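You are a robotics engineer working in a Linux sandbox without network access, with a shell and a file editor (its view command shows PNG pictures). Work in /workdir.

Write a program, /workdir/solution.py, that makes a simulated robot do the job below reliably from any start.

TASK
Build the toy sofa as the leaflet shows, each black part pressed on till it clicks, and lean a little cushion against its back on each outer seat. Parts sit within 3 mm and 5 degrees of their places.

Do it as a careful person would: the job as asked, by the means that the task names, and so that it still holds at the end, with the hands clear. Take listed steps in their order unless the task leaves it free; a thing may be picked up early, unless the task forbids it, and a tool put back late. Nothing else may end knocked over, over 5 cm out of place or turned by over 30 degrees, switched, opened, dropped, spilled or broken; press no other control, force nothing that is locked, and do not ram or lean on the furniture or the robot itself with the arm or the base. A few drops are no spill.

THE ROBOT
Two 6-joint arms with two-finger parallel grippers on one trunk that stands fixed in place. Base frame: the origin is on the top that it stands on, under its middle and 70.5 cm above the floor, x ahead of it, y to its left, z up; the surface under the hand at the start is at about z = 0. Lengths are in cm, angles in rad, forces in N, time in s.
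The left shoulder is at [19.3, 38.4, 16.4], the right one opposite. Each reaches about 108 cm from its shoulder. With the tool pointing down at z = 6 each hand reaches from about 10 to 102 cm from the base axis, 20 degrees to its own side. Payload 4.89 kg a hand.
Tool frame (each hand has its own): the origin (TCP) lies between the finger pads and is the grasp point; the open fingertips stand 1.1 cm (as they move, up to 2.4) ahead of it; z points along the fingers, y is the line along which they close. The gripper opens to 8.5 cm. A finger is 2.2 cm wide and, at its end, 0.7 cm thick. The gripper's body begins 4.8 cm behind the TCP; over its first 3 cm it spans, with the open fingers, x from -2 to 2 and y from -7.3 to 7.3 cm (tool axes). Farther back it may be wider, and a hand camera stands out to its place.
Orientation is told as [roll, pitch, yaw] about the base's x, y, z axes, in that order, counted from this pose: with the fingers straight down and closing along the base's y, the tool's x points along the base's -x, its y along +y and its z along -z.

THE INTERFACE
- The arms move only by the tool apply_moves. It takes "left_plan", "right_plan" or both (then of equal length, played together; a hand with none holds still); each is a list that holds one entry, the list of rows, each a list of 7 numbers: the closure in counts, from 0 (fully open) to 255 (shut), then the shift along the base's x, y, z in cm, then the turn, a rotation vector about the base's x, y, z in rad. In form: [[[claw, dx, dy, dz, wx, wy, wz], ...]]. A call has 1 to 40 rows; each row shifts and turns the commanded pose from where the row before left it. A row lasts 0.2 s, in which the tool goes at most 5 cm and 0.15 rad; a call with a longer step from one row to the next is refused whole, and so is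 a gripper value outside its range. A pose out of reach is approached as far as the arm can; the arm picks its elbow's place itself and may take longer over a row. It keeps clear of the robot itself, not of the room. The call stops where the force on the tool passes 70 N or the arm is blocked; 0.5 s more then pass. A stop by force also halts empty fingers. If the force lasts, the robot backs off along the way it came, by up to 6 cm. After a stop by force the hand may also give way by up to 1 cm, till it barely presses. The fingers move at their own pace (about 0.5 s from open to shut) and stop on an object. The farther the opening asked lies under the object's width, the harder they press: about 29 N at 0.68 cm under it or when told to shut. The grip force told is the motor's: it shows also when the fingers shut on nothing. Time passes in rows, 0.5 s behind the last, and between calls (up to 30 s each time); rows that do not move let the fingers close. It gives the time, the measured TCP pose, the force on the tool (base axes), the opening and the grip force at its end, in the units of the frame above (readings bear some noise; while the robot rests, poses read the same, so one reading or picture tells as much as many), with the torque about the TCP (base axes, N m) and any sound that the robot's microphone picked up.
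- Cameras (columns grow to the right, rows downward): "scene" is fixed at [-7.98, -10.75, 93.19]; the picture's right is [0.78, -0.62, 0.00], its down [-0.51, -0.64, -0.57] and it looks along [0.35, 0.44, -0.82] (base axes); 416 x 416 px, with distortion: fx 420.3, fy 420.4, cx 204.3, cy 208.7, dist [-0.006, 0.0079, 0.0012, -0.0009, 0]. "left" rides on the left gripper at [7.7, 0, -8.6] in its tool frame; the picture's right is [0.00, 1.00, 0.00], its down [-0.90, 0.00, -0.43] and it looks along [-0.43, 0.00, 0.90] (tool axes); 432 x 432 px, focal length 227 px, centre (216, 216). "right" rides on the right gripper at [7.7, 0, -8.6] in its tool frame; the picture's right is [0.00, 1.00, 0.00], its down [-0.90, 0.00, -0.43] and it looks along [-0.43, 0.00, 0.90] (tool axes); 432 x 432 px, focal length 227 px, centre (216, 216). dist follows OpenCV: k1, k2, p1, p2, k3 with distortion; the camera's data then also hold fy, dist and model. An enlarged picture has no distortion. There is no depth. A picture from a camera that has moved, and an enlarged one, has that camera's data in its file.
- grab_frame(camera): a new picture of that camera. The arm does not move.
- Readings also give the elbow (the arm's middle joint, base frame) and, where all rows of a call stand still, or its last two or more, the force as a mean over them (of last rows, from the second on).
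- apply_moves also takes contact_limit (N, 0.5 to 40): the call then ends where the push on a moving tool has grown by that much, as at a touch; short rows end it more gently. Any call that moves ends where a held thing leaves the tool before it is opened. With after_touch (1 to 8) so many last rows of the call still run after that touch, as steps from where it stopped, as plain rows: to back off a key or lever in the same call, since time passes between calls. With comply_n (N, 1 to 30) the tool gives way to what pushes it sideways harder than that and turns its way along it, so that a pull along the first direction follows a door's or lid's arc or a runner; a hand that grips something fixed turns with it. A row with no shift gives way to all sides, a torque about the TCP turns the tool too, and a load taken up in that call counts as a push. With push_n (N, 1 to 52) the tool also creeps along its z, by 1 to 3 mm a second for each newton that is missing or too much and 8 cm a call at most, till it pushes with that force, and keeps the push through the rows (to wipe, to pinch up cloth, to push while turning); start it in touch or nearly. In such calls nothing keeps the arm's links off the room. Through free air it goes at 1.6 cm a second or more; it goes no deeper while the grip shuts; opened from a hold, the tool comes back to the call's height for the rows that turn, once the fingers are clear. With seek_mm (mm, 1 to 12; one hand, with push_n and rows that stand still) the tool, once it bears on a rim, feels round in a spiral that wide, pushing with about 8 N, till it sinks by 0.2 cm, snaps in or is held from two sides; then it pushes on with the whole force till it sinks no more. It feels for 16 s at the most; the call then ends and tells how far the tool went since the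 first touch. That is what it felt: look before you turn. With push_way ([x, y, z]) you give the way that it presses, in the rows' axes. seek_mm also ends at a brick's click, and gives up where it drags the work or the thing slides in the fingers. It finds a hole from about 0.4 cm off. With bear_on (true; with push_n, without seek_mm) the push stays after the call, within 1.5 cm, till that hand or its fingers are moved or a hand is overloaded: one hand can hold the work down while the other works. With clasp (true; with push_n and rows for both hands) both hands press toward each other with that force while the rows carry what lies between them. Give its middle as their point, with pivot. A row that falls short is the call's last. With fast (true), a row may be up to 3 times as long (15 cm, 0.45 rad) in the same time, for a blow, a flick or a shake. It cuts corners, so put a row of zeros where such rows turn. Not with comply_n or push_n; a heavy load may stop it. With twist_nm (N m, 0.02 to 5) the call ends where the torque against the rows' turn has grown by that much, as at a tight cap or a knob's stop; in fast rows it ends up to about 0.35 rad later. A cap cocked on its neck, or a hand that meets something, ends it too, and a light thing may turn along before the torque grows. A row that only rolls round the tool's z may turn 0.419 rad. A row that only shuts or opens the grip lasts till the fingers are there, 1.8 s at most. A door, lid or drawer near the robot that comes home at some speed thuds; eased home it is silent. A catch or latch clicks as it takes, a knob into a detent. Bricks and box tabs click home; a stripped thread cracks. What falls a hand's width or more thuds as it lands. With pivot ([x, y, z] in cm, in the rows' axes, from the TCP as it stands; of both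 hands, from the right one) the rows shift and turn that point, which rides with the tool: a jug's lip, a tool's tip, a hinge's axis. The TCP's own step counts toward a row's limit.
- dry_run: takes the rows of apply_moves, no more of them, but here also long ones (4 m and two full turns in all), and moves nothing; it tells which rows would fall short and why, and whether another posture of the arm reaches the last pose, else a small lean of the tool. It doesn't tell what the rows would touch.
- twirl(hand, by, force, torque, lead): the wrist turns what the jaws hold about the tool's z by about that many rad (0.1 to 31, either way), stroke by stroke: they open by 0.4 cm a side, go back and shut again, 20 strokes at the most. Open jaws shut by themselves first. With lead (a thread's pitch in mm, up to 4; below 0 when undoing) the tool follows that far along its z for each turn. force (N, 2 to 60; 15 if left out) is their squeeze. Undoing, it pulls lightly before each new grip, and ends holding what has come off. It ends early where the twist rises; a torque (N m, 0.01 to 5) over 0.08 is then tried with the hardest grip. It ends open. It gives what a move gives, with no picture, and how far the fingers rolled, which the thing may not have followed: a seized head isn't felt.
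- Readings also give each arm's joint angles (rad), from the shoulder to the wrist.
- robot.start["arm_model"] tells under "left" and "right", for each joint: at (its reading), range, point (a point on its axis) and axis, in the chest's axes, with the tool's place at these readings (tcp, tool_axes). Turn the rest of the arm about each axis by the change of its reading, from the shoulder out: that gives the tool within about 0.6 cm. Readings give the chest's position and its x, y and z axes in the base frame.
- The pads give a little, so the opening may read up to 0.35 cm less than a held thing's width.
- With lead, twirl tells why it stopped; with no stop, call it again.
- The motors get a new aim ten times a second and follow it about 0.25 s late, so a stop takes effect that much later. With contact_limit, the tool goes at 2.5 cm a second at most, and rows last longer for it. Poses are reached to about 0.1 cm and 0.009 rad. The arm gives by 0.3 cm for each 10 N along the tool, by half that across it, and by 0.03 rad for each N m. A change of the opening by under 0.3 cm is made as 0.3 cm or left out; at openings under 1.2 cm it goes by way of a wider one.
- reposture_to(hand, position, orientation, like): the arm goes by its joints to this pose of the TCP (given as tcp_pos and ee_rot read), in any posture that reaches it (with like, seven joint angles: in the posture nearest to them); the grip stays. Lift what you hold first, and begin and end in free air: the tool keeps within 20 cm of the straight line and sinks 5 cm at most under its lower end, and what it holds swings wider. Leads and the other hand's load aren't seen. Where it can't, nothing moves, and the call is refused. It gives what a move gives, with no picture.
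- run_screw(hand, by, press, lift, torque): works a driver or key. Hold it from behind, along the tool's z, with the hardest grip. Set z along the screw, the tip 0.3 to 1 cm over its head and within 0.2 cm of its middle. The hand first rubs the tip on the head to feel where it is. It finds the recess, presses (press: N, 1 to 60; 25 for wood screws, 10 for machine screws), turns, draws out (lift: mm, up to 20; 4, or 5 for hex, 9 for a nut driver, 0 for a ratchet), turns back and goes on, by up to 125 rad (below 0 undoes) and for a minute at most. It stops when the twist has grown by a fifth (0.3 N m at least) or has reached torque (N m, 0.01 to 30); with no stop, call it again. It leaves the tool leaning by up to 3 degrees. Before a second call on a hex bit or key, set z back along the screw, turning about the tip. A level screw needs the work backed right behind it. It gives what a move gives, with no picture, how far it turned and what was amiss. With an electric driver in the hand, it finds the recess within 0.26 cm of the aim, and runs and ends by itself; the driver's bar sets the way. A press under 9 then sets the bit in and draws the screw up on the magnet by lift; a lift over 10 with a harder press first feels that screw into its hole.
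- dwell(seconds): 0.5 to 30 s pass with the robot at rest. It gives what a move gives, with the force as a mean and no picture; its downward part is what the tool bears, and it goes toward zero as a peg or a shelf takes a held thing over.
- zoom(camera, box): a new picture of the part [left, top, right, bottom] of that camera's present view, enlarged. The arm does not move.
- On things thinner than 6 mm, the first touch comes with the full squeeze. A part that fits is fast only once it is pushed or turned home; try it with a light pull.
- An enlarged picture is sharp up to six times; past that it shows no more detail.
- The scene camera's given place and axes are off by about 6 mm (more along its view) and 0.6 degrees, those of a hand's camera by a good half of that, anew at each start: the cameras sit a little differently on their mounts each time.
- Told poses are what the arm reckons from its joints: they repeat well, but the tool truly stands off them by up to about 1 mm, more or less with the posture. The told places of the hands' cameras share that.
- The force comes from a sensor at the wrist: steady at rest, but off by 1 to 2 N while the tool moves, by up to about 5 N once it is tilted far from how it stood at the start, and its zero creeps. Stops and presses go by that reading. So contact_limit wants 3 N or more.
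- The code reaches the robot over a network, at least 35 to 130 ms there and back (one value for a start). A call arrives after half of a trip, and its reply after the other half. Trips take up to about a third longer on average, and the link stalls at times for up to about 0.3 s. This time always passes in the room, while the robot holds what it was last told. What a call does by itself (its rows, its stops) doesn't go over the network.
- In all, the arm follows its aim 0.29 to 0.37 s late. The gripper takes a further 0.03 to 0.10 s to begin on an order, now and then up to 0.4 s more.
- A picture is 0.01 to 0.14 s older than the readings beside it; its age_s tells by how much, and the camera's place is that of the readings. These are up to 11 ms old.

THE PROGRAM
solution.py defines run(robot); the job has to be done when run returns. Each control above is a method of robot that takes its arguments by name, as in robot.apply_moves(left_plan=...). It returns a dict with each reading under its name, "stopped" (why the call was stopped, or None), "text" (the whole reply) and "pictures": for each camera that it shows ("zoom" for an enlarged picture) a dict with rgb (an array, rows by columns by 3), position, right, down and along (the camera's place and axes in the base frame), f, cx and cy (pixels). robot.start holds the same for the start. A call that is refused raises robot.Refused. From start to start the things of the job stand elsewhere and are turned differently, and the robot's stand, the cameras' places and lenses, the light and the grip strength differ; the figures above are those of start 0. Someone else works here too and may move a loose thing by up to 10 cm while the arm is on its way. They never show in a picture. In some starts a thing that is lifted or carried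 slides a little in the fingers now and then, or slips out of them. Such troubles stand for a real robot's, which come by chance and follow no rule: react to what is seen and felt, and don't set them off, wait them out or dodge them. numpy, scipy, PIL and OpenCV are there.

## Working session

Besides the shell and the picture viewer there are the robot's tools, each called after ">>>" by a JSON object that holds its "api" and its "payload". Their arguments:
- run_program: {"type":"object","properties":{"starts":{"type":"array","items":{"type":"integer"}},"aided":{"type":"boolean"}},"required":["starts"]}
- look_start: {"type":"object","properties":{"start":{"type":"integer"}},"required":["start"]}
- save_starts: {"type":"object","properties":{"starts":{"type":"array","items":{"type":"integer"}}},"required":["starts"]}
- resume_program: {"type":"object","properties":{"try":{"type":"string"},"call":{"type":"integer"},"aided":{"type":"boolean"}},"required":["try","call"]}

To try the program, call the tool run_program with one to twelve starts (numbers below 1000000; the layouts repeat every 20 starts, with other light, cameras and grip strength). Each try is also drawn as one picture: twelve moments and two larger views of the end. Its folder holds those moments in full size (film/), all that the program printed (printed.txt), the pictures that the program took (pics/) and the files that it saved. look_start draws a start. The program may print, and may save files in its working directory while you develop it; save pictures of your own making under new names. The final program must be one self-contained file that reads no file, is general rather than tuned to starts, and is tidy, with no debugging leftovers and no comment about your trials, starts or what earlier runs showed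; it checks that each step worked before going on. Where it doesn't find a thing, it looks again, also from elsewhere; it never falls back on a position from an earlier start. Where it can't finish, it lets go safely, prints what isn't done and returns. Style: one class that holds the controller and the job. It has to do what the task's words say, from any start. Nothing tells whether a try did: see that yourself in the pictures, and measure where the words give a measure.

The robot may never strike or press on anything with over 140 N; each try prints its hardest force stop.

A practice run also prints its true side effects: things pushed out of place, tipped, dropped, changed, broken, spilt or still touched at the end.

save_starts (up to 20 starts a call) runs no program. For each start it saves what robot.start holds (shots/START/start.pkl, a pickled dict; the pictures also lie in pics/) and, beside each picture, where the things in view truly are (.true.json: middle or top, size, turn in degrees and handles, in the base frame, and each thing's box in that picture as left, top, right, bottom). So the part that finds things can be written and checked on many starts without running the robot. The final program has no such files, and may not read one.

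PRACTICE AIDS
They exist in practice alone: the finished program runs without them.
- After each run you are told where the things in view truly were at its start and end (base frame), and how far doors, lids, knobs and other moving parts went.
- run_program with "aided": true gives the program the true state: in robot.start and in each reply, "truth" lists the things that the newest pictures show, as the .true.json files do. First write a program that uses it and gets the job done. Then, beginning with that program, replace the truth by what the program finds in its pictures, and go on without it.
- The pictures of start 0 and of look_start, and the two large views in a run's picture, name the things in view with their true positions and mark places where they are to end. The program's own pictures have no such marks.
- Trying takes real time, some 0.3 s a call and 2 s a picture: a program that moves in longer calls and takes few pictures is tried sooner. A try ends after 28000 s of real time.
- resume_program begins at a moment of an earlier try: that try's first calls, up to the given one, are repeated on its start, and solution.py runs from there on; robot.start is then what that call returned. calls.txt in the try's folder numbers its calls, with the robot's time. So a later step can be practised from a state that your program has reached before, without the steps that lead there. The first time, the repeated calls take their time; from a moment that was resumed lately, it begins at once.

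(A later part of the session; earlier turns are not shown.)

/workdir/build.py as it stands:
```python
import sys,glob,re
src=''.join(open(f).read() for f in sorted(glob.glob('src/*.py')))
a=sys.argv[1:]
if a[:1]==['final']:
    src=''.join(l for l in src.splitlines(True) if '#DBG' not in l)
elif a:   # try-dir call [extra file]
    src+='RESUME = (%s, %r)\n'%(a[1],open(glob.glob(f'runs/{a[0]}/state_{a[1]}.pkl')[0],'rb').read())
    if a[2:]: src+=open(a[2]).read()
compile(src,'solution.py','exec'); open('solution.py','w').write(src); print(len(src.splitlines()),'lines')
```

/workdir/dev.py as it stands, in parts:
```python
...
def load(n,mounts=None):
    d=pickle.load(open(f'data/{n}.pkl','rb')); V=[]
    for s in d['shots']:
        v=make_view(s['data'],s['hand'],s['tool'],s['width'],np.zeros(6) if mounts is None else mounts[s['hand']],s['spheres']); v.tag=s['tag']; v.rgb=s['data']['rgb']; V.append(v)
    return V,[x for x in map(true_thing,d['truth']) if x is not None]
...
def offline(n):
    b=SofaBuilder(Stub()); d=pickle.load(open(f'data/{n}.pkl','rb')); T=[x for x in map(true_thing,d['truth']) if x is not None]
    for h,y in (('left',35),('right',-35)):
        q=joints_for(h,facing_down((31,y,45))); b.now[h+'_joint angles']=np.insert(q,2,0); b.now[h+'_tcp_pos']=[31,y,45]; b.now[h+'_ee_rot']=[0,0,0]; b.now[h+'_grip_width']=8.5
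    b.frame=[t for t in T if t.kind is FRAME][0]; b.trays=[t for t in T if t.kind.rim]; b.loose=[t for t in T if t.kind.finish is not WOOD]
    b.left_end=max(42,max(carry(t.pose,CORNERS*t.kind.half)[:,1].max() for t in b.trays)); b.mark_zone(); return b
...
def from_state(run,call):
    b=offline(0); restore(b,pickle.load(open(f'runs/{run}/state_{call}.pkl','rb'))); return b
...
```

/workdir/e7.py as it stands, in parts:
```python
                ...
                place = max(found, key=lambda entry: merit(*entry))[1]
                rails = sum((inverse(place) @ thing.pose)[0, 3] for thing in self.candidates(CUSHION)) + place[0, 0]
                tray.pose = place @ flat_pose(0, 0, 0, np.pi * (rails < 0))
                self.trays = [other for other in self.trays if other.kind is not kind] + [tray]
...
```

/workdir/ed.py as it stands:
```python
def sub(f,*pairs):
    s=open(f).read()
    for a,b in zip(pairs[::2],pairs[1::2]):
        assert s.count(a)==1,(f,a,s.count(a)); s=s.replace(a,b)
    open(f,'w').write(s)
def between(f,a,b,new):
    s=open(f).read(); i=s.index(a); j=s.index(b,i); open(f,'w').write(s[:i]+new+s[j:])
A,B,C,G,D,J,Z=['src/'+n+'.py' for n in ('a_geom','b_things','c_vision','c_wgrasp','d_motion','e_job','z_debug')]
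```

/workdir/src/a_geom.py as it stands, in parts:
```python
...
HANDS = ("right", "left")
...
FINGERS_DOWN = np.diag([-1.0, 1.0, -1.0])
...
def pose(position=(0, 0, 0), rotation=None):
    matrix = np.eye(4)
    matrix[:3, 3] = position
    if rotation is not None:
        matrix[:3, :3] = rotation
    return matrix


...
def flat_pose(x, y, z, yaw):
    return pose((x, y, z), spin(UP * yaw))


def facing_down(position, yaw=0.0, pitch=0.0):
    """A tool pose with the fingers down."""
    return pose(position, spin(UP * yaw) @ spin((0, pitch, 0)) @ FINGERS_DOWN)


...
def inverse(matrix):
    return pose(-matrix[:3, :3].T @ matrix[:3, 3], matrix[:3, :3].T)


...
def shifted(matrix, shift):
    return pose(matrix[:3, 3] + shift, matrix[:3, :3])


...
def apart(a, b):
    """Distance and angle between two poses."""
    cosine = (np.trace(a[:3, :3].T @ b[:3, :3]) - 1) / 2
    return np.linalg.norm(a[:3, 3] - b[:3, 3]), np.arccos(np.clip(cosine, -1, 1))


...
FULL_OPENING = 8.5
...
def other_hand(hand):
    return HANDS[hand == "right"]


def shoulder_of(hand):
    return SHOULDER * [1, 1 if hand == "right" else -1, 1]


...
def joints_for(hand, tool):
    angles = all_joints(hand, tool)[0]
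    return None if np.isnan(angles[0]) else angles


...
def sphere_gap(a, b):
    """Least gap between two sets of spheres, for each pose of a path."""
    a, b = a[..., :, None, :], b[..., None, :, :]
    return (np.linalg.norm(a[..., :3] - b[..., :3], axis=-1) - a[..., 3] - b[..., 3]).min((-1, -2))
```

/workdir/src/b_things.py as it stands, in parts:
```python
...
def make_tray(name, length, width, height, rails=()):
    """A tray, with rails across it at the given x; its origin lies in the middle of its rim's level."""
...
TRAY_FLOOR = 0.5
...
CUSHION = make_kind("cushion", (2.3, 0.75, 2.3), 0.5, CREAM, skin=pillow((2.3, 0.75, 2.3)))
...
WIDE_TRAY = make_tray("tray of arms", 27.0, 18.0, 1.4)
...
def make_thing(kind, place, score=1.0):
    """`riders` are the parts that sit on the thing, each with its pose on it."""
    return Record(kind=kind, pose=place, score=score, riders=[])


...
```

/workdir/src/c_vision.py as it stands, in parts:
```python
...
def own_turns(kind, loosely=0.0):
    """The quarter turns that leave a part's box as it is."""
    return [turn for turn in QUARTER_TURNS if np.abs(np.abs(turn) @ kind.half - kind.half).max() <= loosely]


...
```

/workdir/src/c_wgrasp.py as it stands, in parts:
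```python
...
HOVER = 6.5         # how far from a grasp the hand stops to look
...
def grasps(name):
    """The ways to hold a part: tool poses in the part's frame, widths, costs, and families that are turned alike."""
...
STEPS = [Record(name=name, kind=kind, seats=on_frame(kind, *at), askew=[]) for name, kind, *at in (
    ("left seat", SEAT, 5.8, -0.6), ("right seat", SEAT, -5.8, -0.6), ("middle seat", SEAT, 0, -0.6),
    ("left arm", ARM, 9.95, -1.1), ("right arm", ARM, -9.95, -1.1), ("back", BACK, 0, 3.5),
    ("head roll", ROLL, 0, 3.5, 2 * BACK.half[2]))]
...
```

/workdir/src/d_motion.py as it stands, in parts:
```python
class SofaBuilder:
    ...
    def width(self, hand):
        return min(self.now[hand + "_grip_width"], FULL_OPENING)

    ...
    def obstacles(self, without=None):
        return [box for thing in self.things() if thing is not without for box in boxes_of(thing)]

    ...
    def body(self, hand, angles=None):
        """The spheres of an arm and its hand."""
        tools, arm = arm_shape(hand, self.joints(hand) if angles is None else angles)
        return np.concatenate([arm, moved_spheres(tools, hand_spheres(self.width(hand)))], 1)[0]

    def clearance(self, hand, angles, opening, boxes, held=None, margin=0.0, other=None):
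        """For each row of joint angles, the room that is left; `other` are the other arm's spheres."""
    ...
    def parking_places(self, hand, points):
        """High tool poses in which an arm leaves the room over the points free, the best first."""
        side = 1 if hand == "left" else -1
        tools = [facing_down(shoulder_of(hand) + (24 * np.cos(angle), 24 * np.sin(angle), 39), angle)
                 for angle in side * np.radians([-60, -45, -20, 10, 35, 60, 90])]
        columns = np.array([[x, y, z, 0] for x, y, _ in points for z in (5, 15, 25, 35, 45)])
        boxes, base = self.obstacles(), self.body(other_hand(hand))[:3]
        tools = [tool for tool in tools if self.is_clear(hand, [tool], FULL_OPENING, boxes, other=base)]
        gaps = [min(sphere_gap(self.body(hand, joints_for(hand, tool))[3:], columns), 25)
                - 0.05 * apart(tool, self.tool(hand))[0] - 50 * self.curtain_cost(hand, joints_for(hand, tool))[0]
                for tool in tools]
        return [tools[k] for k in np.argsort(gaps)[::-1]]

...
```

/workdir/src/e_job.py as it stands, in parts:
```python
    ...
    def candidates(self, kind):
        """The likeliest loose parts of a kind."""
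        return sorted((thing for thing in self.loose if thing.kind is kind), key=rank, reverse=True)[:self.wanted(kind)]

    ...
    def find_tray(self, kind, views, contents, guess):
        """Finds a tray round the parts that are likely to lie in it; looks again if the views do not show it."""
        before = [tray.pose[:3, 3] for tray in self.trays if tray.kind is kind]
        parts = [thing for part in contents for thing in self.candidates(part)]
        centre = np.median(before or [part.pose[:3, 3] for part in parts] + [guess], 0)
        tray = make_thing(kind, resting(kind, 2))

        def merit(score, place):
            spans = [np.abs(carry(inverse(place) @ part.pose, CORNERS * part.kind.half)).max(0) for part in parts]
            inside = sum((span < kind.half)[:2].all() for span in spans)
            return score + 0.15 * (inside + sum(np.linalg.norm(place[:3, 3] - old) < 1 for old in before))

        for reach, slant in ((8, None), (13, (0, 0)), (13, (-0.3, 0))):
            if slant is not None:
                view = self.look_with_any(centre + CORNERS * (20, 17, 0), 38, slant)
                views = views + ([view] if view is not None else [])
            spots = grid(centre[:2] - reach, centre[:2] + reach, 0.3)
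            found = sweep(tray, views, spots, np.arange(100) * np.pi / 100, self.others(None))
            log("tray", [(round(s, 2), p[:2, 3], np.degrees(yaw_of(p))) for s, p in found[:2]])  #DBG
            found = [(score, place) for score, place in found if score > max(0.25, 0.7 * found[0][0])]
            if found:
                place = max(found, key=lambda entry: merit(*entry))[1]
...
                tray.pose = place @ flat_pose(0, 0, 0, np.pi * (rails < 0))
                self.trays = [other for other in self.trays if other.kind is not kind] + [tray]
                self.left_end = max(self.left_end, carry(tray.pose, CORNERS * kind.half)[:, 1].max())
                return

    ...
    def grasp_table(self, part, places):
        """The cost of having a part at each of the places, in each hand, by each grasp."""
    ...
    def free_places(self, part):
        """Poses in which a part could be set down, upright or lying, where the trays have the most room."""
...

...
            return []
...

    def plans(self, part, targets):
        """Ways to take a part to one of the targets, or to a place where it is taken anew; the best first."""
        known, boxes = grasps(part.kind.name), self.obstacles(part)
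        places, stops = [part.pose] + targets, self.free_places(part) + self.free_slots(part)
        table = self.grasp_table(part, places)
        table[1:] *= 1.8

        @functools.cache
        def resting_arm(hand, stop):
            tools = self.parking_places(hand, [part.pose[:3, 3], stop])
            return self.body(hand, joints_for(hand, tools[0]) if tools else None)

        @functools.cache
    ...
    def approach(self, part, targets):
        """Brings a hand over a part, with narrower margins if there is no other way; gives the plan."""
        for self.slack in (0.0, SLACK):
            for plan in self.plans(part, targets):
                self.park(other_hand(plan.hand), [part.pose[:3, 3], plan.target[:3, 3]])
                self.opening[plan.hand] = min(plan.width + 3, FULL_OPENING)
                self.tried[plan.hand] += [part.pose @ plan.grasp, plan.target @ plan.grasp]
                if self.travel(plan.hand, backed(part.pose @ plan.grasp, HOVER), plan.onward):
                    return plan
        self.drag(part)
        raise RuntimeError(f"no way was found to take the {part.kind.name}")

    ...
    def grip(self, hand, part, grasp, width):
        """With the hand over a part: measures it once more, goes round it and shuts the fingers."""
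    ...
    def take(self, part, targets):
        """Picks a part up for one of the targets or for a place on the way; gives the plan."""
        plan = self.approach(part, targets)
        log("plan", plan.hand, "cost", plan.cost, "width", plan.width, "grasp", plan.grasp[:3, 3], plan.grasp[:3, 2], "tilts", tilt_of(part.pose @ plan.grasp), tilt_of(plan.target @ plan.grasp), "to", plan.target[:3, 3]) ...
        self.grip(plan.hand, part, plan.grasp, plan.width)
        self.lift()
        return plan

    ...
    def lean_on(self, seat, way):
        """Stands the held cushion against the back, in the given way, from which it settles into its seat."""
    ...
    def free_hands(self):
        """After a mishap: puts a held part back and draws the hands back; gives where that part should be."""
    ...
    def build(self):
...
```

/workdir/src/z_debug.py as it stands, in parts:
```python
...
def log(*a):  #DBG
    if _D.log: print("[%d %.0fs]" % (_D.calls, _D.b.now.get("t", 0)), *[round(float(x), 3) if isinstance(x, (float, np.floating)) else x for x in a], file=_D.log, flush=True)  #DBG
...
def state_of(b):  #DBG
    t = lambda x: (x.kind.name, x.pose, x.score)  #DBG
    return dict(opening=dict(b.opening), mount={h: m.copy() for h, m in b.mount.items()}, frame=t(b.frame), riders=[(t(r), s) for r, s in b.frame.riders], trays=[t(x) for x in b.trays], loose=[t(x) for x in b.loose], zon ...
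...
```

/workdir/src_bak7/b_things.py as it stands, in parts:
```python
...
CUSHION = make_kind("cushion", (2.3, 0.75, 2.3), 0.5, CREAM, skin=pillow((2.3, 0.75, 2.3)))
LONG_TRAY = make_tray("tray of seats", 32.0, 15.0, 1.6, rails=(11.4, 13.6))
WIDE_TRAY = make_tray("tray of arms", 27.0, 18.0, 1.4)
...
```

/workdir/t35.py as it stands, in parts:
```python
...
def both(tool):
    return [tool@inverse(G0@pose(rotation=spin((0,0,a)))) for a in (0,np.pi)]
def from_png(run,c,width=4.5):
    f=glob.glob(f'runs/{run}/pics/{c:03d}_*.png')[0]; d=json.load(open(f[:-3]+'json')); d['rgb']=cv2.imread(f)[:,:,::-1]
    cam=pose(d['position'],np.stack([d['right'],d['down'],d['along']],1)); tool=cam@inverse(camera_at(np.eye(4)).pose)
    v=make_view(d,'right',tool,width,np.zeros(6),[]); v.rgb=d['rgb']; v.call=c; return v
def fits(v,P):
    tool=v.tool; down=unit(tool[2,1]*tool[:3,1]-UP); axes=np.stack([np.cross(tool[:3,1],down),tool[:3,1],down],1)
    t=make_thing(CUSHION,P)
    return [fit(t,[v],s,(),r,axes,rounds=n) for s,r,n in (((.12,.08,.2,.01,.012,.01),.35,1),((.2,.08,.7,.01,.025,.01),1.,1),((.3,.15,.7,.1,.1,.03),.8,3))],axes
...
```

View /workdir/runs/040_start100/film.png

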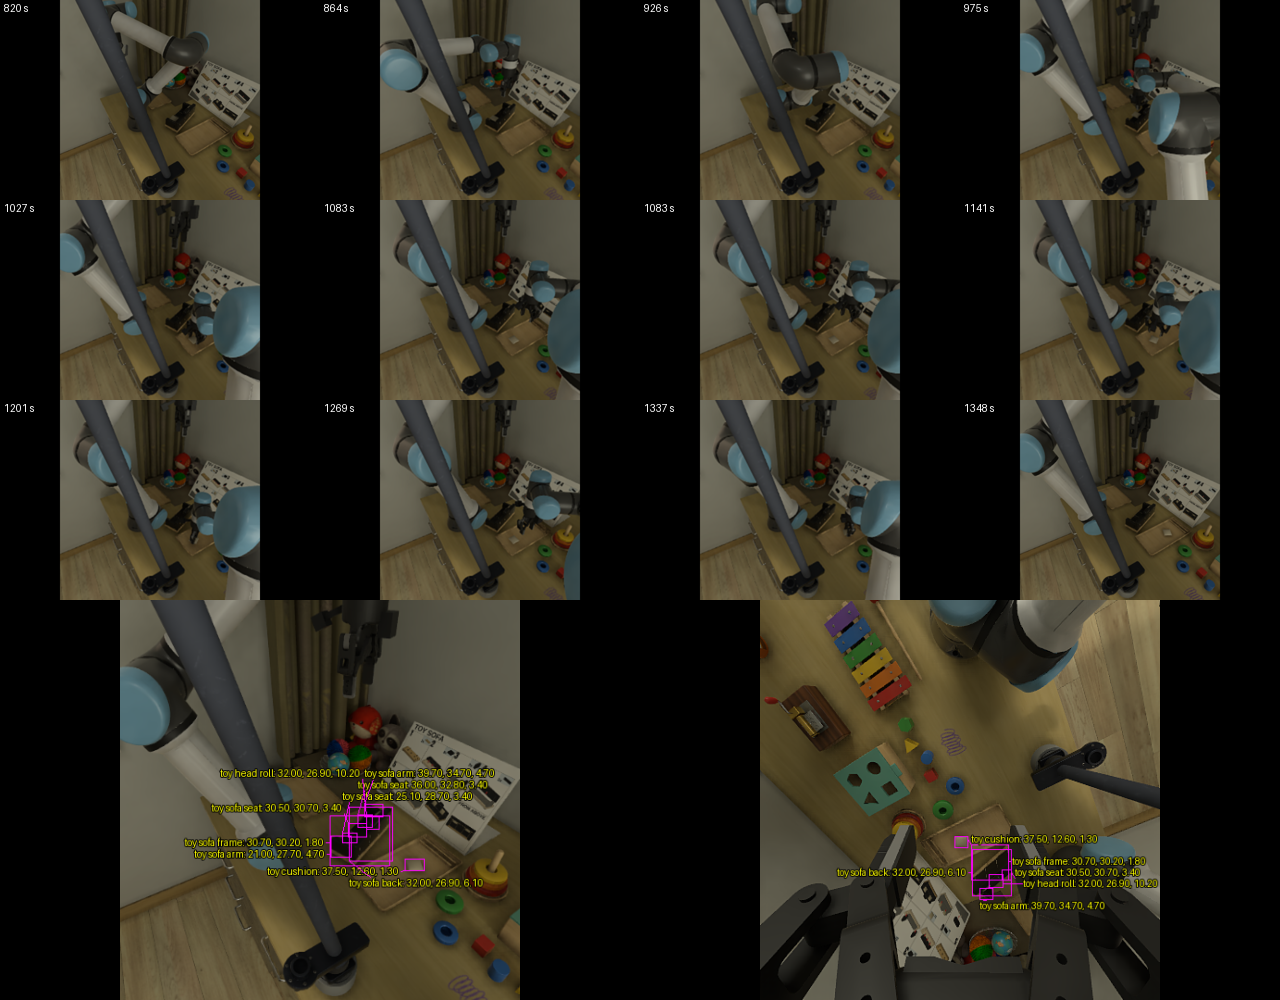

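```bash
cd /workdir && cat > e2.py <<'EOF'
exec(open('ed.py').read())
sub(B,'''LONG_TRAY = make_tray("tray of seats", 32.0, 15.0, 1.6, rails=(11.4, 13.6))''',
'''SLOT = 12.5         # where along the long tray the cushions stand between two rails
LONG_TRAY = make_tray("tray of seats", 32.0, 15.0, 1.6, rails=(SLOT - 1.1, SLOT + 1.1))''')
sub(J,'''                rails = sum((inverse(place) @ thing.pose)[0, 3] for thing in self.candidates(CUSHION)) + place[0, 0]
''','''                standing = [thing.pose for thing in self.candidates(CUSHION) if abs(thing.pose[2, 1]) < 0.5]
                rails = sum((inverse(place) @ at)[0, 3] for at in standing) + place[0, 0]
''',
'''    def plans(self, part, targets):''','''    def free_slots(self, part):
        """Poses in which a lying cushion could be stood between the rails of its tray."""
        if part.kind is not CUSHION or abs(part.pose[2, 1]) < 0.5:
            return []
        places = [tray.pose @ flat_pose(SLOT, y, TRAY_FLOOR + CUSHION.half[2] - LONG_TRAY.level, np.pi / 2)
                  for tray in self.trays if tray.kind is LONG_TRAY for y in (-3.5, 0, 3.5)]
        return [place @ pose(rotation=turn) for place in places for turn in own_turns(CUSHION)
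                if all(apart(place, thing.pose)[0] > 6 for thing in self.loose if thing is not part)]

    def plans(self, part, targets):''',
'''[part.pose] + targets, self.free_places(part)
''','''[part.pose] + targets, self.free_places(part) + self.free_slots(part)
''',
'''                self.opening[plan.hand] = min(plan.width + 3, FULL_OPENING)
''','''                self.opening[plan.hand] = min(plan.width + 3, FULL_OPENING)
                self.tried[plan.hand] += [part.pose @ plan.grasp, plan.target @ plan.grasp]
''',
'''        self.tried[plan.hand] += [part.pose @ plan.grasp, plan.target @ plan.grasp]
        self.grip(''','''        self.grip(''')
EOF
python3 e2.py && ls runs/040_start100/*.pkl && python3 build.py 040_start100 607
```

```text
runs/040_start100/pics.pkl
runs/040_start100/state_571.pkl
runs/040_start100/state_582.pkl
runs/040_start100/state_607.pkl
runs/040_start100/state_634.pkl
runs/040_start100/state_659.pkl
runs/040_start100/state_680.pkl
runs/040_start100/state_701.pkl
runs/040_start100/state_722.pkl
runs/040_start100/state_747.pkl
runs/040_start100/state_773.pkl
1905 lines
```

>>> {"api": "resume_program", "payload": {"try": "040_start100", "call": 607}}

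```text
start 100: the program ran to its end; ended at 1640 s after 205 calls; force stops 0; side effects: none; picture: runs/041_start100/film.png
truly, at the start (base frame, cm): toy sofa frame middle [30.6, 30.7, 1.8], turned -156.0 degrees; toy cushion middle [47.5, 16.5, 2.8], turned -90.0 degrees; toy cushion middle [47.5, 9.1, 2.8], turned -90.0 degrees; toy sofa seat middle [23.4, 11.4, 1.5], turned -86.0 degrees; toy sofa seat middle [32.1, 14.2, 1.5], turned -89.0 degrees; toy sofa seat middle [40.8, 11.4, 1.5], turned -92.0 degrees; toy sofa arm middle [6.5, 75.3, 1.1], turned -174.0 degrees; toy sofa arm middle [22.6, 44.7, 1.1], turned -131.0 degrees; toy sofa back middle [33.0, 62.5, 4.2], turned -90.0 degrees; toy head roll middle [23.7, 57.6, 1.7], turned 127.0 degrees; yellow stacking ring middle [50.0, -2.5, 6.1], turned -90.0 degrees; teal fish ball middle [47.8, 68.4, 5.2], turned -90.0 degrees; orange stacking ring middle [50.0, -2.5, 4.3], turned -90.0 degrees; pink and blue spiky ball middle [53.5, 76.9, 5.9], turned 13.0 degrees; green stacking ring middle [36.5, -1.5, 0.9], turned -90.0 degrees; red stacking ring middle [50.0, -2.5, 2.5], turned -90.0 degrees
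truly, at the end (base frame, cm): toy sofa frame middle [30.7, 30.2, 1.8], turned -159.0 degrees; toy cushion middle [29.3, 57.5, 1.3], turned 150.0 degrees; toy sofa seat middle [30.5, 30.7, 3.4], turned 111.0 degrees; toy sofa seat middle [25.1, 28.7, 3.4], turned -69.0 degrees; toy sofa seat middle [36.0, 32.8, 3.4], turned -159.0 degrees; toy sofa arm middle [21.0, 27.7, 4.7], turned 21.0 degrees; toy sofa arm middle [39.7, 34.7, 4.7], turned -159.0 degrees; toy sofa back middle [32.0, 26.9, 6.1], turned -159.0 degrees; toy head roll middle [32.0, 26.9, 10.2], turned 21.0 degrees
truly, parts that move: left birch drawer slides from 0 (shut) to 304 (open) mm: 0 at the start, 0 to 0 on the way, 0 at the end; top grey drawer slides from 0 (shut) to 296 (open) mm: 0 at the start, 0 to 0 on the way, 0 at the end; shape sorter lid turns from 0 (shut) to 115 (open) degrees: -0 at the start, -0 to -0 on the way, -0 at the end; middle grey drawer slides from 0 (shut) to 296 (open) mm: 0 at the start, 0 to 0 on the way, 0 at the end
Trying the left cushion anew: no way was found to take the cushion.
Trying the left cushion anew: no way was found to take the cushion.
Trying the left cushion anew: no way was found to take the cushion.
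Trying the left cushion anew: no way was found to take the cushion.
Trying the left cushion anew: no way was found to take the cushion.
Trying the left cushion anew: no way was found to take the cushion.
Not done: left cushion.
```

```bash
cd /workdir && cat runs/041_start100/log.txt | grep -v "calib\|check frame\|hover\|gripped\|in hand" | sed 's/right hand would fall short: row [0-9]* (row [0-9]*://; s/left hand would fall short: row [0-9]* (row [0-9]*://' | cut -c1-150 | awk '{k=$0; sub(/^\[[^]]*\]/,"",k); k=substr(k,1,32); if(k!=p) print; p=k}' | head -70
```

```text
[607 1028s] ===== left cushion
[612 1033s] stock [27.   12.67] cu1(26.9,12.6,1.2)0.98
[612 1033s] inspected cushion [26.94 12.61  1.25] top [0. 1. 0.] x [-1.  0.  0.] proof 0.0 score 0.982
[613 1033s] dry right [25.44 27.76  9.37]  the arm would meet the other arm; short by 3.7 cm and 0.0 rad; no clear posture reaches the last pose fro
[616 1033s] no route right [33.93 12.58  7.54]
[617 1033s] dry right [25.44 27.76  9.37]  the arm would meet the other arm; short by 3.6 cm and 0.0 rad; no clear posture reaches the last pose fro
[620 1033s] no route right [33.93 12.58  7.54]
[622 1055s] plan right cost 9.472 width 4.6 grasp [ 0.    1.69 -0.  ] [ 0. -1.  0.] tilts 0.0 0.0 to [27.   12.67  1.25]
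[632 1071s] lowered [-0.01  0.04  0.05] [-0.5, 0.2, 1.4] stopped in row 12 (right hand): the force on the tool changed by as much as was asked; the co
[634 1075s] ===== left cushion
[637 1077s] stock [27.   12.67] cu1(27.0,12.7,1.2)0.99
[637 1077s] inspected cushion [27.03 12.67  1.25] top [-0.  1.  0.] x [-1. -0.  0.] proof 0.0 score 0.988
[638 1077s] dry right [25.44 27.76  9.37]  the arm would meet the other arm; short by 4.1 cm and 0.0 rad; no clear posture reaches the last pose fro
[641 1077s] no route right [34.02 12.67  7.54]
[642 1077s] dry right [25.44 27.76  9.37]  the arm would meet the other arm; short by 3.9 cm and 0.0 rad; no clear posture reaches the last pose fro
[645 1077s] no route right [34.02 12.67  7.54]
[647 1097s] plan right cost 9.47 width 4.6 grasp [0.   1.69 0.  ] [-0. -1.  0.] tilts 0.0 0.0 to [27.   12.67  1.25]
[657 1113s] lowered [-0.07  0.01 -0.1 ] [0.0, -0.5, 0.9] stopped in row 12 (right hand): the force on the tool changed by as much as was asked; the co
[659 1116s] ===== left cushion
[662 1118s] stock [27.   12.67] cu1(26.9,12.6,1.2)0.99
[662 1118s] inspected cushion [26.94 12.65  1.25] top [1. 0. 0.] x [ 0. -1. -0.] proof 0.0 score 0.988
[663 1118s] dry right [25.44 27.76  9.37]  the arm would meet the other arm; short by 3.6 cm and 0.0 rad; no clear posture reaches the last pose fro
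[666 1118s] no route right [33.94 12.66  7.54]
[667 1118s] dry right [25.44 27.76  9.37]  the arm would meet the other arm; short by 3.7 cm and 0.0 rad; no clear posture reaches the last pose fro
[670 1118s] no route right [33.94 12.66  7.54]
[674 1173s] plan left cost 11.546 width 4.6 grasp [ 0.   -1.69  0.  ] [0. 1. 0.] tilts 0.0 0.0 to [29.3  57.47  1.25]
[686 1194s] lowered [ 0.07  0.01 -0.06] [0.3, 0.3, 1.0] stopped in row 12 (left hand): the force on the tool changed by as much as was asked; the comm
[688 1198s] ===== left cushion
[691 1200s] stock [29.3  57.47] cu1(29.4,57.4,1.2)1.00
[691 1200s] inspected cushion [29.4  57.4   1.25] top [-0.5  -0.87  0.  ] x [-0.87  0.5   0.  ] proof 0.0 score 1.0
[692 1200s] dry left [45.94  9.17  5.51] left hand would fall short: row 10, 11, 12, 13, 14, 15, 16 (row 10: the arm would meet the robot's body; shor
[695 1200s] no route left [22.18 61.56  6.06]
[696 1200s] dry left [26.16 27.83  9.89] left hand would fall short: row 10, 11 (row 10: the arm would meet the robot's body; short by 1.0 cm and 0.03
[699 1200s] no route left [22.18 61.56  6.06]
[700 1200s] dry left [45.94 12.67  5.51] left hand would fall short: row 10, 11, 12, 13, 14, 15 (row 10: the arm would meet the robot's body; short by
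[703 1200s] no route left [22.18 61.56  6.06]
[704 1200s] dry left [45.94 16.17  5.51] left hand would fall short: row 10, 11, 12, 13, 14, 15 (row 10: the arm would meet the robot's body; short by
[707 1200s] no route left [22.18 61.56  6.06]
[709 1244s] plan left cost 11.61 width 4.6 grasp [ 0.   -1.69  0.  ] [ 0.  1. -0.] tilts 0.0 0.0 to [29.3  57.47  1.25]
[719 1260s] lowered [ 0.03  0.01 -0.01] [-0.3, 0.3, 0.7] stopped in row 12 (left hand): the force on the tool changed by as much as was asked; the com
[721 1264s] ===== left cushion
[724 1266s] stock [29.3  57.47] cu1(29.3,57.5,1.2)1.00
[724 1266s] inspected cushion [29.32 57.51  1.25] top [ 0.87 -0.49  0.  ] x [0.49 0.87 0.  ] proof 0.0 score 0.996
[725 1266s] dry left [45.94  9.17  5.51] left hand would fall short: row 7, 8, 9, 10, 11, 12, 13 (row 7: the arm would meet the robot's body; short by
[728 1266s] no route left [22.06 61.62  6.06]
[728 1266s] drag 0.75 [487 490 483 468 470 477 495 511 511 491 489 480 486 485 472 500 544 581 450 328 155 350] [-5.  0.  0.]
[728 1266s] MISHAP no way was found to take the cushion 
[728 1266s] ===== left cushion
[731 1299s] stock [29.32 57.51] cu1(29.3,57.5,1.2)1.00
[737 1308s] propped 0.992 0.97 0.992 0.981 [29.31 57.45  1.33] 0.226 False
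[737 1308s] inspected cushion [29.31 57.47  1.26] top [0.49 0.87 0.  ] x [ 0.87 -0.49  0.  ] proof 0.0 score 0.992
[737 1308s] drag 0.75 [514 517 509 494 495 502 522 538 538 516 515 506 511 509 497 524 571 611 455 331 156 349] [-5.  0.  0.]
[737 1308s] MISHAP no way was found to take the cushion 
[740 1344s] place frame [0.74, 0.34] [0.77, 0.43, 0.39, 0.28]
[749 1368s] stock [31.    8.05] cu1(29.3,57.5,1.3)0.99
[755 1380s] stock [22.   59.05] cu1(29.2,57.5,1.3)0.87
[755 1380s] tray [(0.65, array([34.8 , 12.47]), 0.0), (0.55, array([30.6 , 12.47]), 0.0)]
[755 1380s] tray [(0.47, array([27.9 , 62.57]), 90.0), (0.35, array([32.4 , 58.07]), 0.0)]
[755 1380s] ===== left cushion
[758 1401s] stock [29.21 57.53] cu1(29.4,57.4,1.2)1.00
[764 1413s] propped 0.939 1.0 0.964 0.996 [29.31 57.43  1.36] 0.298 False
[764 1413s] inspected cushion [29.32 57.45  1.27] top [0.49 0.87 0.  ] x [ 0.87 -0.49  0.  ] proof 0.0 score 0.964
[764 1413s] drag 0.75 [526 529 520 504 507 512 531 548 547 526 527 516 521 253 523 510 533 586 623 461 303 149 319 259] [-5.  0.  0.]
[764 1413s] MISHAP no way was found to take the cushion 
[764 1413s] ===== left cushion
[767 1446s] stock [29.32 57.45] cu1(29.3,57.4,1.2)1.00
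[773 1458s] propped 0.992 0.977 0.99 0.982 [29.33 57.43  1.34] 0.07 False
[773 1458s] inspected cushion [29.34 57.43  1.27] top [0.49 0.87 0.  ] x [ 0.87 -0.49 -0.  ] proof 0.0 score 0.99
[773 1458s] drag 0.75 [526 529 520 504 507 512 531 548 547 526 527 516 521 253 523 510 534 586 623 465 303 148 315 257] [-5.  0.  0.]
[773 1458s] MISHAP no way was found to take the cushion 
```

```bash
cd /workdir && cat > t42.py <<'EOF'
exec(open('dev.py').read())
b=from_state('041_start100',659)
q=joints_for('left',b.parking_places('left',[(27,12,0),(25,28,0)])[0]); b.now['left_joint angles']=np.insert(q,2,0)
part=[t for t in b.loose if t.kind is CUSHION][0]; step=STEPS[7]
targets=[b.frame.pose@w for w in step.seats+step.askew]; known=grasps('cushion')
slots=b.free_slots(part); flats=b.free_places(part); print(len(slots),len(flats),len(known.tools))
T=b.grasp_table(part,[part.pose]+targets+slots+flats); T[1:]*=1.8
n=len(targets); P,G,S,F=T[0],T[1:1+n].min(0),T[1+n:1+n+len(slots)],T[1+n+len(slots):]
for side,h in enumerate(HANDS):
    print(h,'direct',(P+G)[side].min(),'to slot',(P+S)[:,side].min(),'slot to seat',(S+G)[:,side].min(),'to flat',(P+F)[:,side].min(),'flat to seat',(F+G)[:,side].min())
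    k=np.unravel_index((P+S)[:,side].argmin(),(len(slots),len(known.tools))); t=slots[k[0]]@known.tools[k[1]]; print('   slot tool',t[:3,3],t[:3,2],P[side,k[1]],S[k[0],side,k[1]])
    k=np.unravel_index((S+G)[:,side].argmin(),(len(slots),len(known.tools))); j=T[1:1+n,side,k[1]].argmin(); t=targets[j]@known.tools[k[1]]; print('   seat tool',j,t[:3,3],t[:3,2],S[k[0],side,k[1]],G[side,k[1]])
    k=(P+G)[side].argmin(); j=T[1:1+n,side,k].argmin(); t=targets[j]@known.tools[k]; print('   direct tool',j,t[:3,3],t[:3,2],P[side,k],G[side,k])
    if np.isfinite(G[side,k]): print('   clearance',b.clearance(h,joints_for(h,t),5.5,b.obstacles(part)),sphere_gap(b.body(h,joints_for(h,t)),b.body(other_hand(h))))
EOF
python3 t42.py
```

```text
24 72 14136
right direct 3.9612613 to slot 4.2505593 slot to seat 3.66227 to flat 1.2957478 flat to seat 5.577024
   slot tool [45.94 16.17  5.51] [ 0.5  -0.   -0.87] 2.0197039 2.2308555
   seat tool 0 [25.62 27.29  9.47] [ 0.   -0.01 -1.  ] 1.8704492 1.7918208
   direct tool 0 [25.51 27.58  9.64] [ 0.1  -0.25 -0.96] 2.0197039 1.9415573
   clearance [0.45] 7.371319251013939
left direct 4.6134005 to slot 4.160017 slot to seat 4.2830286 to flat 1.522068 flat to seat 6.176775
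   slot tool [49.4   9.17  4.7 ] [-0.71  0.   -0.71] 1.5253686 2.6346486
   seat tool 1 [25.62 27.29  9.47] [ 0.   -0.01 -1.  ] 1.89864 2.3843887
   direct tool 0 [25.51 27.58  9.64] [ 0.1  -0.25 -0.96] 1.9962797 2.617121
   clearance [-0.74] 30.63151064959393
```

```bash
cd /workdir && cat >> t42.py <<'EOF'
pics={p[0]:p for p in pickle.load(open('runs/041_start100/pics.pkl','rb'))}
other=pics[648][-1][:len(b.body('left'))]; print('left arm as parked',other[[4,11,13,20,22,27]])
tools=np.array([t@known.tools for t in targets]).reshape(-1,4,4); near=tools[np.abs(tools[:,:3,3]-(25.44,27.76,9.37)).max(1)<.03]
seen=[]
for t in near:
    if any(np.abs(t-s).max()<.01 for s in seen): continue
    seen.append(t); q=joints_for('right',t)
    if q is None: continue
    me=b.body('right',q)[3:]; D=np.linalg.norm(me[:,None,:3]-other[None,:,:3],axis=2)-me[:,None,3]-other[None,:,3]; i,j=np.unravel_index(D.argmin(),D.shape)
    print('x',t[:3,0],'z',t[:3,2],'gap %.2f'%D.min(),'mine',i+3,me[i],'other',j,other[j],'clear',b.clearance('right',q,5.5,b.obstacles(part),other=other))
for tool in b.parking_places('left',[(27,12,0),(25,28,0)]):
    o=b.body('left',joints_for('left',tool)); print(tool[:3,3],o[4],[round(float(sphere_gap(b.body('right',joints_for('right',t))[3:],o)),1) for t in seen if joints_for('right',t) is not None])
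EOF
python3 t42.py | tail -16
```

```text
 [ -9.93  23.77  53.96   6.2 ]
 [-13.05  36.19  53.96   6.  ]
 [ 15.25  45.35  79.56   4.5 ]
 [ 18.76  31.39  79.56   4.5 ]
 [ 28.49  33.8   70.59   4.5 ]]
x [ 0.34 -0.9   0.27] z [ 0.1  -0.25 -0.96] gap 1.47 mine 60 [18.96 27.14 15.6   1.27] other 4 [ 9.65 27.45 16.4   6.6 ] clear [-0.17]
x [ 0.31 -0.8   0.51] z [ 0.18 -0.48 -0.86] gap 1.07 mine 60 [18.4  28.6  14.93  1.27] other 4 [ 9.65 27.45 16.4   6.6 ] clear [-0.66]
x [-0.34  0.9  -0.27] z [ 0.1  -0.25 -0.96] gap 1.47 mine 52 [18.96 27.14 15.6   1.27] other 4 [ 9.65 27.45 16.4   6.6 ] clear [-0.17]
x [-0.31  0.8  -0.51] z [ 0.18 -0.48 -0.86] gap 1.07 mine 52 [18.4  28.6  14.93  1.27] other 4 [ 9.65 27.45 16.4   6.6 ] clear [-0.66]
[18.   21.22 55.4 ] [-0.59 28.52 16.4   6.6 ] [9.9, 8.0, 7.3, 6.8]
[22.97 25.03 55.4 ] [ 3.12 27.28 16.4   6.6 ] [8.0, 7.3, 7.3, 6.8]
[28.55 33.79 55.4 ] [ 9.61 27.44 16.4   6.6 ] [1.5, 1.1, 1.5, 1.1]
[25.66 55.77 55.4 ] [20.   36.61 16.4   6.6 ] [-4.7, -6.9, -7.6, -6.9]
[29.64 46.17 55.4 ] [16.41 31.2  16.4   6.6 ] [-3.4, -5.5, -3.4, -5.5]
[ 6.  66.  55.4] [18.44 50.38 16.4   6.6 ] [-2.5, -6.5, -2.5, -6.5]
[18.   62.78 55.4 ] [20.96 43.03 16.4   6.6 ] [-6.6, -8.6, -6.6, -8.6]
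```

```bash
cd /workdir && cat > t43.py <<'EOF'
exec(open('dev.py').read())
b=from_state('041_start100',659)
def put(h,t):
    b.now[h+'_joint angles']=np.insert(joints_for(h,t),2,0); b.now[h+'_tcp_pos']=t[:3,3]; b.now[h+'_ee_rot']=Rotation.from_matrix(t[:3,:3]@FINGERS_DOWN).as_euler('xyz')
a=np.radians(-20); put('left',facing_down(shoulder_of('left')+(24*np.cos(a),24*np.sin(a),39),a))
part=[t for t in b.loose if t.kind is CUSHION][0]; step=STEPS[7]
targets=[b.frame.pose@w for w in step.seats+step.askew]
for stop in (targets[0][:3,3],targets[0][:3,3].round(),targets[8][:3,3],targets[16][:3,3]):
    print(stop,[t[:2,3] for t in b.parking_places('left',[part.pose[:3,3],stop])[:3]])
for b.slack in (0,1.2):
  for p in itertools.islice(b.plans(part,targets),8):
    t=p.target@p.grasp; print(b.slack,p.hand,p.legs,round(float(p.cost),2),t[:3,3],t[:3,2],p.target[:3,3])
EOF
python3 t43.py
```

```text
[25.81 26.79  6.63] [array([28.55, 33.79]), array([18.  , 21.22]), array([22.97, 25.03])]
[26. 27.  7.] [array([18.  , 21.22]), array([28.55, 33.79]), array([22.97, 25.03])]
[25.52 26.68  6.91] [array([18.  , 21.22]), array([28.55, 33.79]), array([22.97, 25.03])]
[26.1  26.9   6.91] [array([18.  , 21.22]), array([28.55, 33.79]), array([22.97, 25.03])]
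0 right 1 7.6 [25.44 27.76  9.37] [ 0.18 -0.48 -0.86] [25.81 26.79  6.63]
0 right 1 7.68 [25.44 27.76  9.37] [ 0.18 -0.48 -0.86] [25.81 26.79  6.63]
0 right 2 9.77 [27.   12.67  2.94] [-0. -0. -1.] [27.   12.67  1.25]
0 right 2 9.77 [27.   12.67  2.94] [ 0. -0. -1.] [27.   12.67  1.25]
0 right 2 9.79 [27.   12.67  2.94] [ 0.  0. -1.] [27.   12.67  1.25]
0 right 2 9.82 [27.   12.67  2.94] [ 0. -0. -1.] [27.   12.67  1.25]
0 right 2 10.09 [27.   12.67  2.94] [-0.  0. -1.] [27.   12.67  1.25]
0 right 2 10.12 [27.   12.67  2.94] [ 0.  0. -1.] [27.   12.67  1.25]
1.2 right 1 7.6 [25.44 27.76  9.37] [ 0.18 -0.48 -0.86] [25.81 26.79  6.63]
1.2 right 1 7.68 [25.44 27.76  9.37] [ 0.18 -0.48 -0.86] [25.81 26.79  6.63]
1.2 right 2 9.77 [27.   12.67  2.94] [-0. -0. -1.] [27.   12.67  1.25]
1.2 right 2 9.77 [27.   12.67  2.94] [ 0. -0. -1.] [27.   12.67  1.25]
1.2 right 2 9.79 [27.   12.67  2.94] [ 0.  0. -1.] [27.   12.67  1.25]
1.2 right 2 9.82 [27.   12.67  2.94] [ 0. -0. -1.] [27.   12.67  1.25]
1.2 right 2 10.09 [27.   12.67  2.94] [-0.  0. -1.] [27.   12.67  1.25]
1.2 right 2 10.12 [27.   12.67  2.94] [ 0.  0. -1.] [27.   12.67  1.25]
```

```bash
cd /workdir && cat > e3.py <<'EOF'
exec(open('ed.py').read())
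sub(D,'''for x, y, _ in points for z in''','''for x, y, _ in np.round(points) for z in''')
EOF
python3 e3.py; cat > t44.py <<'EOF'
exec(open('t43.py').read().split("for stop in")[0])
b.free_places=lambda part:[]
orig=b.is_clear; stats=collections.Counter()
def spy(hand,tools,opening,boxes,**o):
    r=orig(hand,tools,opening,boxes,**o)
    if len(tools)==5: stats[(hand,tuple(tools[0][:2,3].round()),tuple(tools[0][:3,2].round(1)),bool(r))]+=1
    return r
b.is_clear=spy
for p in itertools.islice(b.plans(part,targets),8):
    t=p.target@p.grasp; print(b.slack,p.hand,p.legs,round(float(p.cost),2),t[:3,3],t[:3,2],p.target[:3,3])
for k,v in list(stats.items())[:60]: print(k,v)
print(sum(stats.values()))
EOF
python3 t44.py | sed 's/np.float64//g' | head -80
```

```text
0.0 right 1 7.6 [25.44 27.76  9.37] [ 0.18 -0.48 -0.86] [25.81 26.79  6.63]
0.0 right 1 7.68 [25.44 27.76  9.37] [ 0.18 -0.48 -0.86] [25.81 26.79  6.63]
('right', (30.0, 13.0), (-0.9, 0.0, -0.5), False) 1
('right', (27.0, 10.0), (0.0, 0.9, -0.5), False) 1
('right', (24.0, 13.0), (0.9, -0.0, -0.5), False) 1
('left', (30.0, 13.0), (-0.9, 0.0, -0.5), False) 1
('left', (27.0, 10.0), (0.0, 0.9, -0.5), False) 1
('left', (24.0, 13.0), (0.9, -0.0, -0.5), False) 1
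('right', (29.0, 13.0), (-0.7, 0.0, -0.7), True) 4
('right', (25.0, 28.0), (0.2, -0.5, -0.9), True) 2
('right', (27.0, 10.0), (0.0, 0.7, -0.7), False) 2
('right', (25.0, 13.0), (0.7, -0.0, -0.7), False) 2
('left', (28.0, 13.0), (-0.5, 0.0, -0.9), True) 1
('left', (49.0, 9.0), (-0.9, 0.0, -0.5), False) 2
('left', (49.0, 13.0), (-0.9, 0.0, -0.5), False) 2
('left', (29.0, 13.0), (-0.7, 0.0, -0.7), True) 2
('left', (49.0, 9.0), (-0.7, 0.0, -0.7), False) 2
('left', (49.0, 16.0), (-0.9, 0.0, -0.5), False) 2
('left', (49.0, 13.0), (-0.7, 0.0, -0.7), False) 2
('left', (27.0, 11.0), (0.0, 0.7, -0.7), False) 2
('left', (49.0, 16.0), (-0.7, 0.0, -0.7), False) 1
('left', (27.0, 12.0), (0.0, 0.5, -0.9), False) 1
('left', (46.0, 9.0), (0.7, -0.0, -0.7), False) 2
('left', (26.0, 28.0), (0.1, -0.5, -0.9), False) 2
('left', (46.0, 13.0), (0.7, -0.0, -0.7), False) 2
('left', (46.0, 9.0), (0.9, -0.0, -0.5), False) 2
('left', (46.0, 16.0), (0.7, -0.0, -0.7), False) 2
('right', (27.0, 12.0), (0.0, 0.5, -0.9), False) 1
('left', (46.0, 13.0), (0.9, -0.0, -0.5), False) 2
('right', (28.0, 13.0), (-0.5, 0.0, -0.9), True) 1
('right', (46.0, 9.0), (0.9, -0.0, -0.5), False) 1
('right', (46.0, 9.0), (0.7, -0.0, -0.7), False) 2
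('right', (46.0, 13.0), (0.7, -0.0, -0.7), False) 2
('right', (26.0, 13.0), (0.5, -0.0, -0.9), False) 1
('right', (46.0, 13.0), (0.9, -0.0, -0.5), False) 1
('right', (49.0, 9.0), (-0.9, 0.0, -0.5), False) 1
('right', (46.0, 16.0), (0.7, -0.0, -0.7), False) 2
('right', (46.0, 16.0), (0.9, -0.0, -0.5), False) 1
('right', (49.0, 9.0), (-0.7, 0.0, -0.7), False) 2
('left', (46.0, 16.0), (0.9, -0.0, -0.5), False) 2
('left', (26.0, 13.0), (0.5, -0.0, -0.9), True) 1
('right', (26.0, 28.0), (0.1, -0.5, -0.9), False) 2
('right', (49.0, 13.0), (-0.7, 0.0, -0.7), False) 2
('left', (25.0, 13.0), (0.7, -0.0, -0.7), False) 2
('right', (49.0, 13.0), (-0.9, 0.0, -0.5), False) 1
('right', (49.0, 16.0), (-0.7, 0.0, -0.7), False) 2
('right', (49.0, 16.0), (-0.9, 0.0, -0.5), False) 1
('left', (27.0, 11.0), (0.0, 0.5, -0.9), False) 1
('left', (29.0, 13.0), (-0.5, 0.0, -0.9), True) 2
('left', (26.0, 28.0), (0.2, -0.7, -0.7), False) 4
('left', (25.0, 13.0), (0.5, -0.0, -0.9), True) 2
82
```

```bash
cd /workdir && cat > e4.py <<'EOF'
exec(open('ed.py').read())
sub(B,'''SLOT = 12.5         # where along the long tray the cushions stand between two rails
LONG_TRAY = make_tray("tray of seats", 32.0, 15.0, 1.6, rails=(SLOT - 1.1, SLOT + 1.1))''',
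'''LONG_TRAY = make_tray("tray of seats", 32.0, 15.0, 1.6, rails=(11.4, 13.6))''')
between(J,'    def free_slots','    def plans','')
sub(J,' + self.free_slots(part)','')
EOF
python3 e4.py; python3 build.py 040_start100 607
```

```text
1895 lines
```

>>> {"api": "resume_program", "payload": {"try": "040_start100", "call": 607}}

```text
start 100: the program ran to its end; ended at 1086 s after 38 calls; force stops 0; side effects: none; picture: runs/042_start100/film.png
truly, at the start (base frame, cm): toy sofa frame middle [30.6, 30.7, 1.8], turned -156.0 degrees; toy cushion middle [47.5, 16.5, 2.8], turned -90.0 degrees; toy cushion middle [47.5, 9.1, 2.8], turned -90.0 degrees; toy sofa seat middle [23.4, 11.4, 1.5], turned -86.0 degrees; toy sofa seat middle [32.1, 14.2, 1.5], turned -89.0 degrees; toy sofa seat middle [40.8, 11.4, 1.5], turned -92.0 degrees; toy sofa arm middle [6.5, 75.3, 1.1], turned -174.0 degrees; toy sofa arm middle [22.6, 44.7, 1.1], turned -131.0 degrees; toy sofa back middle [33.0, 62.5, 4.2], turned -90.0 degrees; toy head roll middle [23.7, 57.6, 1.7], turned 127.0 degrees; yellow stacking ring middle [50.0, -2.5, 6.1], turned -90.0 degrees; teal fish ball middle [47.8, 68.4, 5.2], turned -90.0 degrees; orange stacking ring middle [50.0, -2.5, 4.3], turned -90.0 degrees; pink and blue spiky ball middle [53.5, 76.9, 5.9], turned 13.0 degrees; green stacking ring middle [36.5, -1.5, 0.9], turned -90.0 degrees; red stacking ring middle [50.0, -2.5, 2.5], turned -90.0 degrees
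truly, at the end (base frame, cm): toy sofa frame middle [30.7, 30.2, 1.8], turned -159.0 degrees; toy cushion middle [25.7, 26.8, 6.7], turned -159.0 degrees; toy cushion middle [36.7, 30.9, 6.7], turned -159.0 degrees; toy sofa seat middle [30.5, 30.7, 3.4], turned 111.0 degrees; toy sofa seat middle [25.1, 28.7, 3.4], turned -69.0 degrees; toy sofa seat middle [36.0, 32.8, 3.4], turned -159.0 degrees; toy sofa arm middle [21.0, 27.7, 4.7], turned 21.0 degrees; toy sofa arm middle [39.7, 34.7, 4.7], turned -159.0 degrees; toy sofa back middle [32.0, 26.9, 6.1], turned -159.0 degrees; toy head roll middle [32.0, 26.9, 10.2], turned 21.0 degrees
truly, parts that move: left birch drawer slides from 0 (shut) to 304 (open) mm: 0 at the start, 0 to 0 on the way, 0 at the end
The sofa is built.
```

```bash
cd /workdir && sed -n 452,490p runs/037_start100/calls.txt | tr '\n' ';'; cat > t45.py <<'EOF'
import sys; sys.argv=sys.argv[:1]
exec(open('t35.py').read().split("if __name__")[0])
v=from_png('037_start100',423); P=max(both(v.tool),key=lambda P:fits(v,P)[0][1].share); g=inverse(v.tool)@P
for c in (423,426,435,438,446): print(c,from_png('037_start100',c).tool[:3,3])
b=from_state('040_start100',571); b.loose=[]
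b.frame.pose=flat_pose(30.6,30.7,1.6,np.radians(-156)); b.frame.riders=[(make_thing(s.kind,np.eye(4)),s.seats[0]) for s in STEPS[:8]]
b.opening={'right':3.6,'left':8.5}
origin=from_png('037_start100',415).tool; origin=shifted(origin,HOVER*origin[:3,2])@g; print('origin',origin[:3,3])
for call in map(int,os.environ['CALLS'].split()): pickle.dump(dict(state_of(b),near=None),open(f'runs/037_start100/state_{call}.pkl','wb'))
open('x_b.py','w').write('''
def resumed(b):
    g, origin = np.array(%r), np.array(%r)
    part = make_thing(CUSHION, b.tool("right") @ g); log("start", part.pose[:3, 3], b.width("right"))
    b.held = Record(part=part, hand="right", width=4.55, origin=origin, gripped=g, in_tool=g, first=g)
    seat = min(STEPS[8].seats, key=lambda s: apart(b.frame.pose @ s, part.pose)[1])
    try:
        b.lean_on(seat, seat)
    except RuntimeError as e:
        log("MISHAP", e); print(e); b.free_hands(); b.mishaps = 1
    b.build()
'''%(g.tolist(),origin.tolist()))
EOF
CALLS="457 469" python3 t45.py
```

```text
452 702.4 s zoom;453 702.6 s zoom;454 702.8 s dry_run;455 704.9 s apply_moves;456 704.9 s zoom;457 705.0 s zoom;458 706.6 s apply_moves;459 709.5 s apply_moves;460 711.0 s apply_moves;461 713.0 s apply_moves;462 713.2 s dry_run;463 715.1 s apply_moves;464 715.2 s zoom;465 715.5 s dry_run;466 717.3 s apply_moves;467 717.4 s zoom;468 717.6 s dry_run;469 720.3 s apply_moves;470 720.4 s zoom;471 720.8 s dry_run;472 722.2 s apply_moves;473 722.3 s zoom;474 722.7 s dry_run;475 725.0 s apply_moves;476 725.1 s zoom;477 725.8 s dry_run;478 729.5 s apply_moves;479 729.5 s zoom;480 730.3 s dry_run;481 734.6 s apply_moves;482 735.0 s dry_run;483 738.0 s apply_moves;484 738.1 s zoom;485 738.4 s dry_run;486 742.3 s apply_moves;487 742.7 s dry_run;488 751.0 s apply_moves;489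 751.0 s zoom;490 751.7 s dry_run;423 [33.95 24.38 24.11]
426 [36.13 32.03 13.91]
435 [33.93 24.39 24.01]
438 [35.84 32.14 15.11]
446 [33.98 24.4  24.12]
origin [47.5   8.92  2.82]
```

```bash
cd /workdir && sed -n 380,411p runs/037_start100/calls.txt | tr '\n' ';'
```

```text
380 589.9 s dry_run;381 593.0 s apply_moves;382 593.1 s zoom;383 593.2 s zoom;384 593.5 s dry_run;385 595.4 s apply_moves;386 595.4 s zoom;387 595.5 s zoom;388 597.1 s apply_moves;389 598.7 s apply_moves;390 600.6 s apply_moves;391 600.9 s dry_run;392 603.0 s apply_moves;393 603.1 s zoom;394 603.2 s zoom;395 603.4 s dry_run;396 605.3 s apply_moves;397 605.4 s zoom;398 605.5 s zoom;399 607.3 s apply_moves;400 608.5 s apply_moves;401 610.3 s apply_moves;402 610.7 s dry_run;403 612.8 s apply_moves;404 612.8 s zoom;405 613.0 s zoom;406 613.2 s dry_run;407 615.1 s apply_moves;408 615.1 s zoom;409 615.3 s zoom;410 616.4 s apply_moves;411 618.9 s apply_moves;
```

```bash
cd /workdir && rm runs/037_start100/state_457.pkl runs/037_start100/state_469.pkl; CALLS="398 390" python3 t45.py >/dev/null; python3 build.py 037_start100 398 x_b.py
```

```text
1906 lines
```

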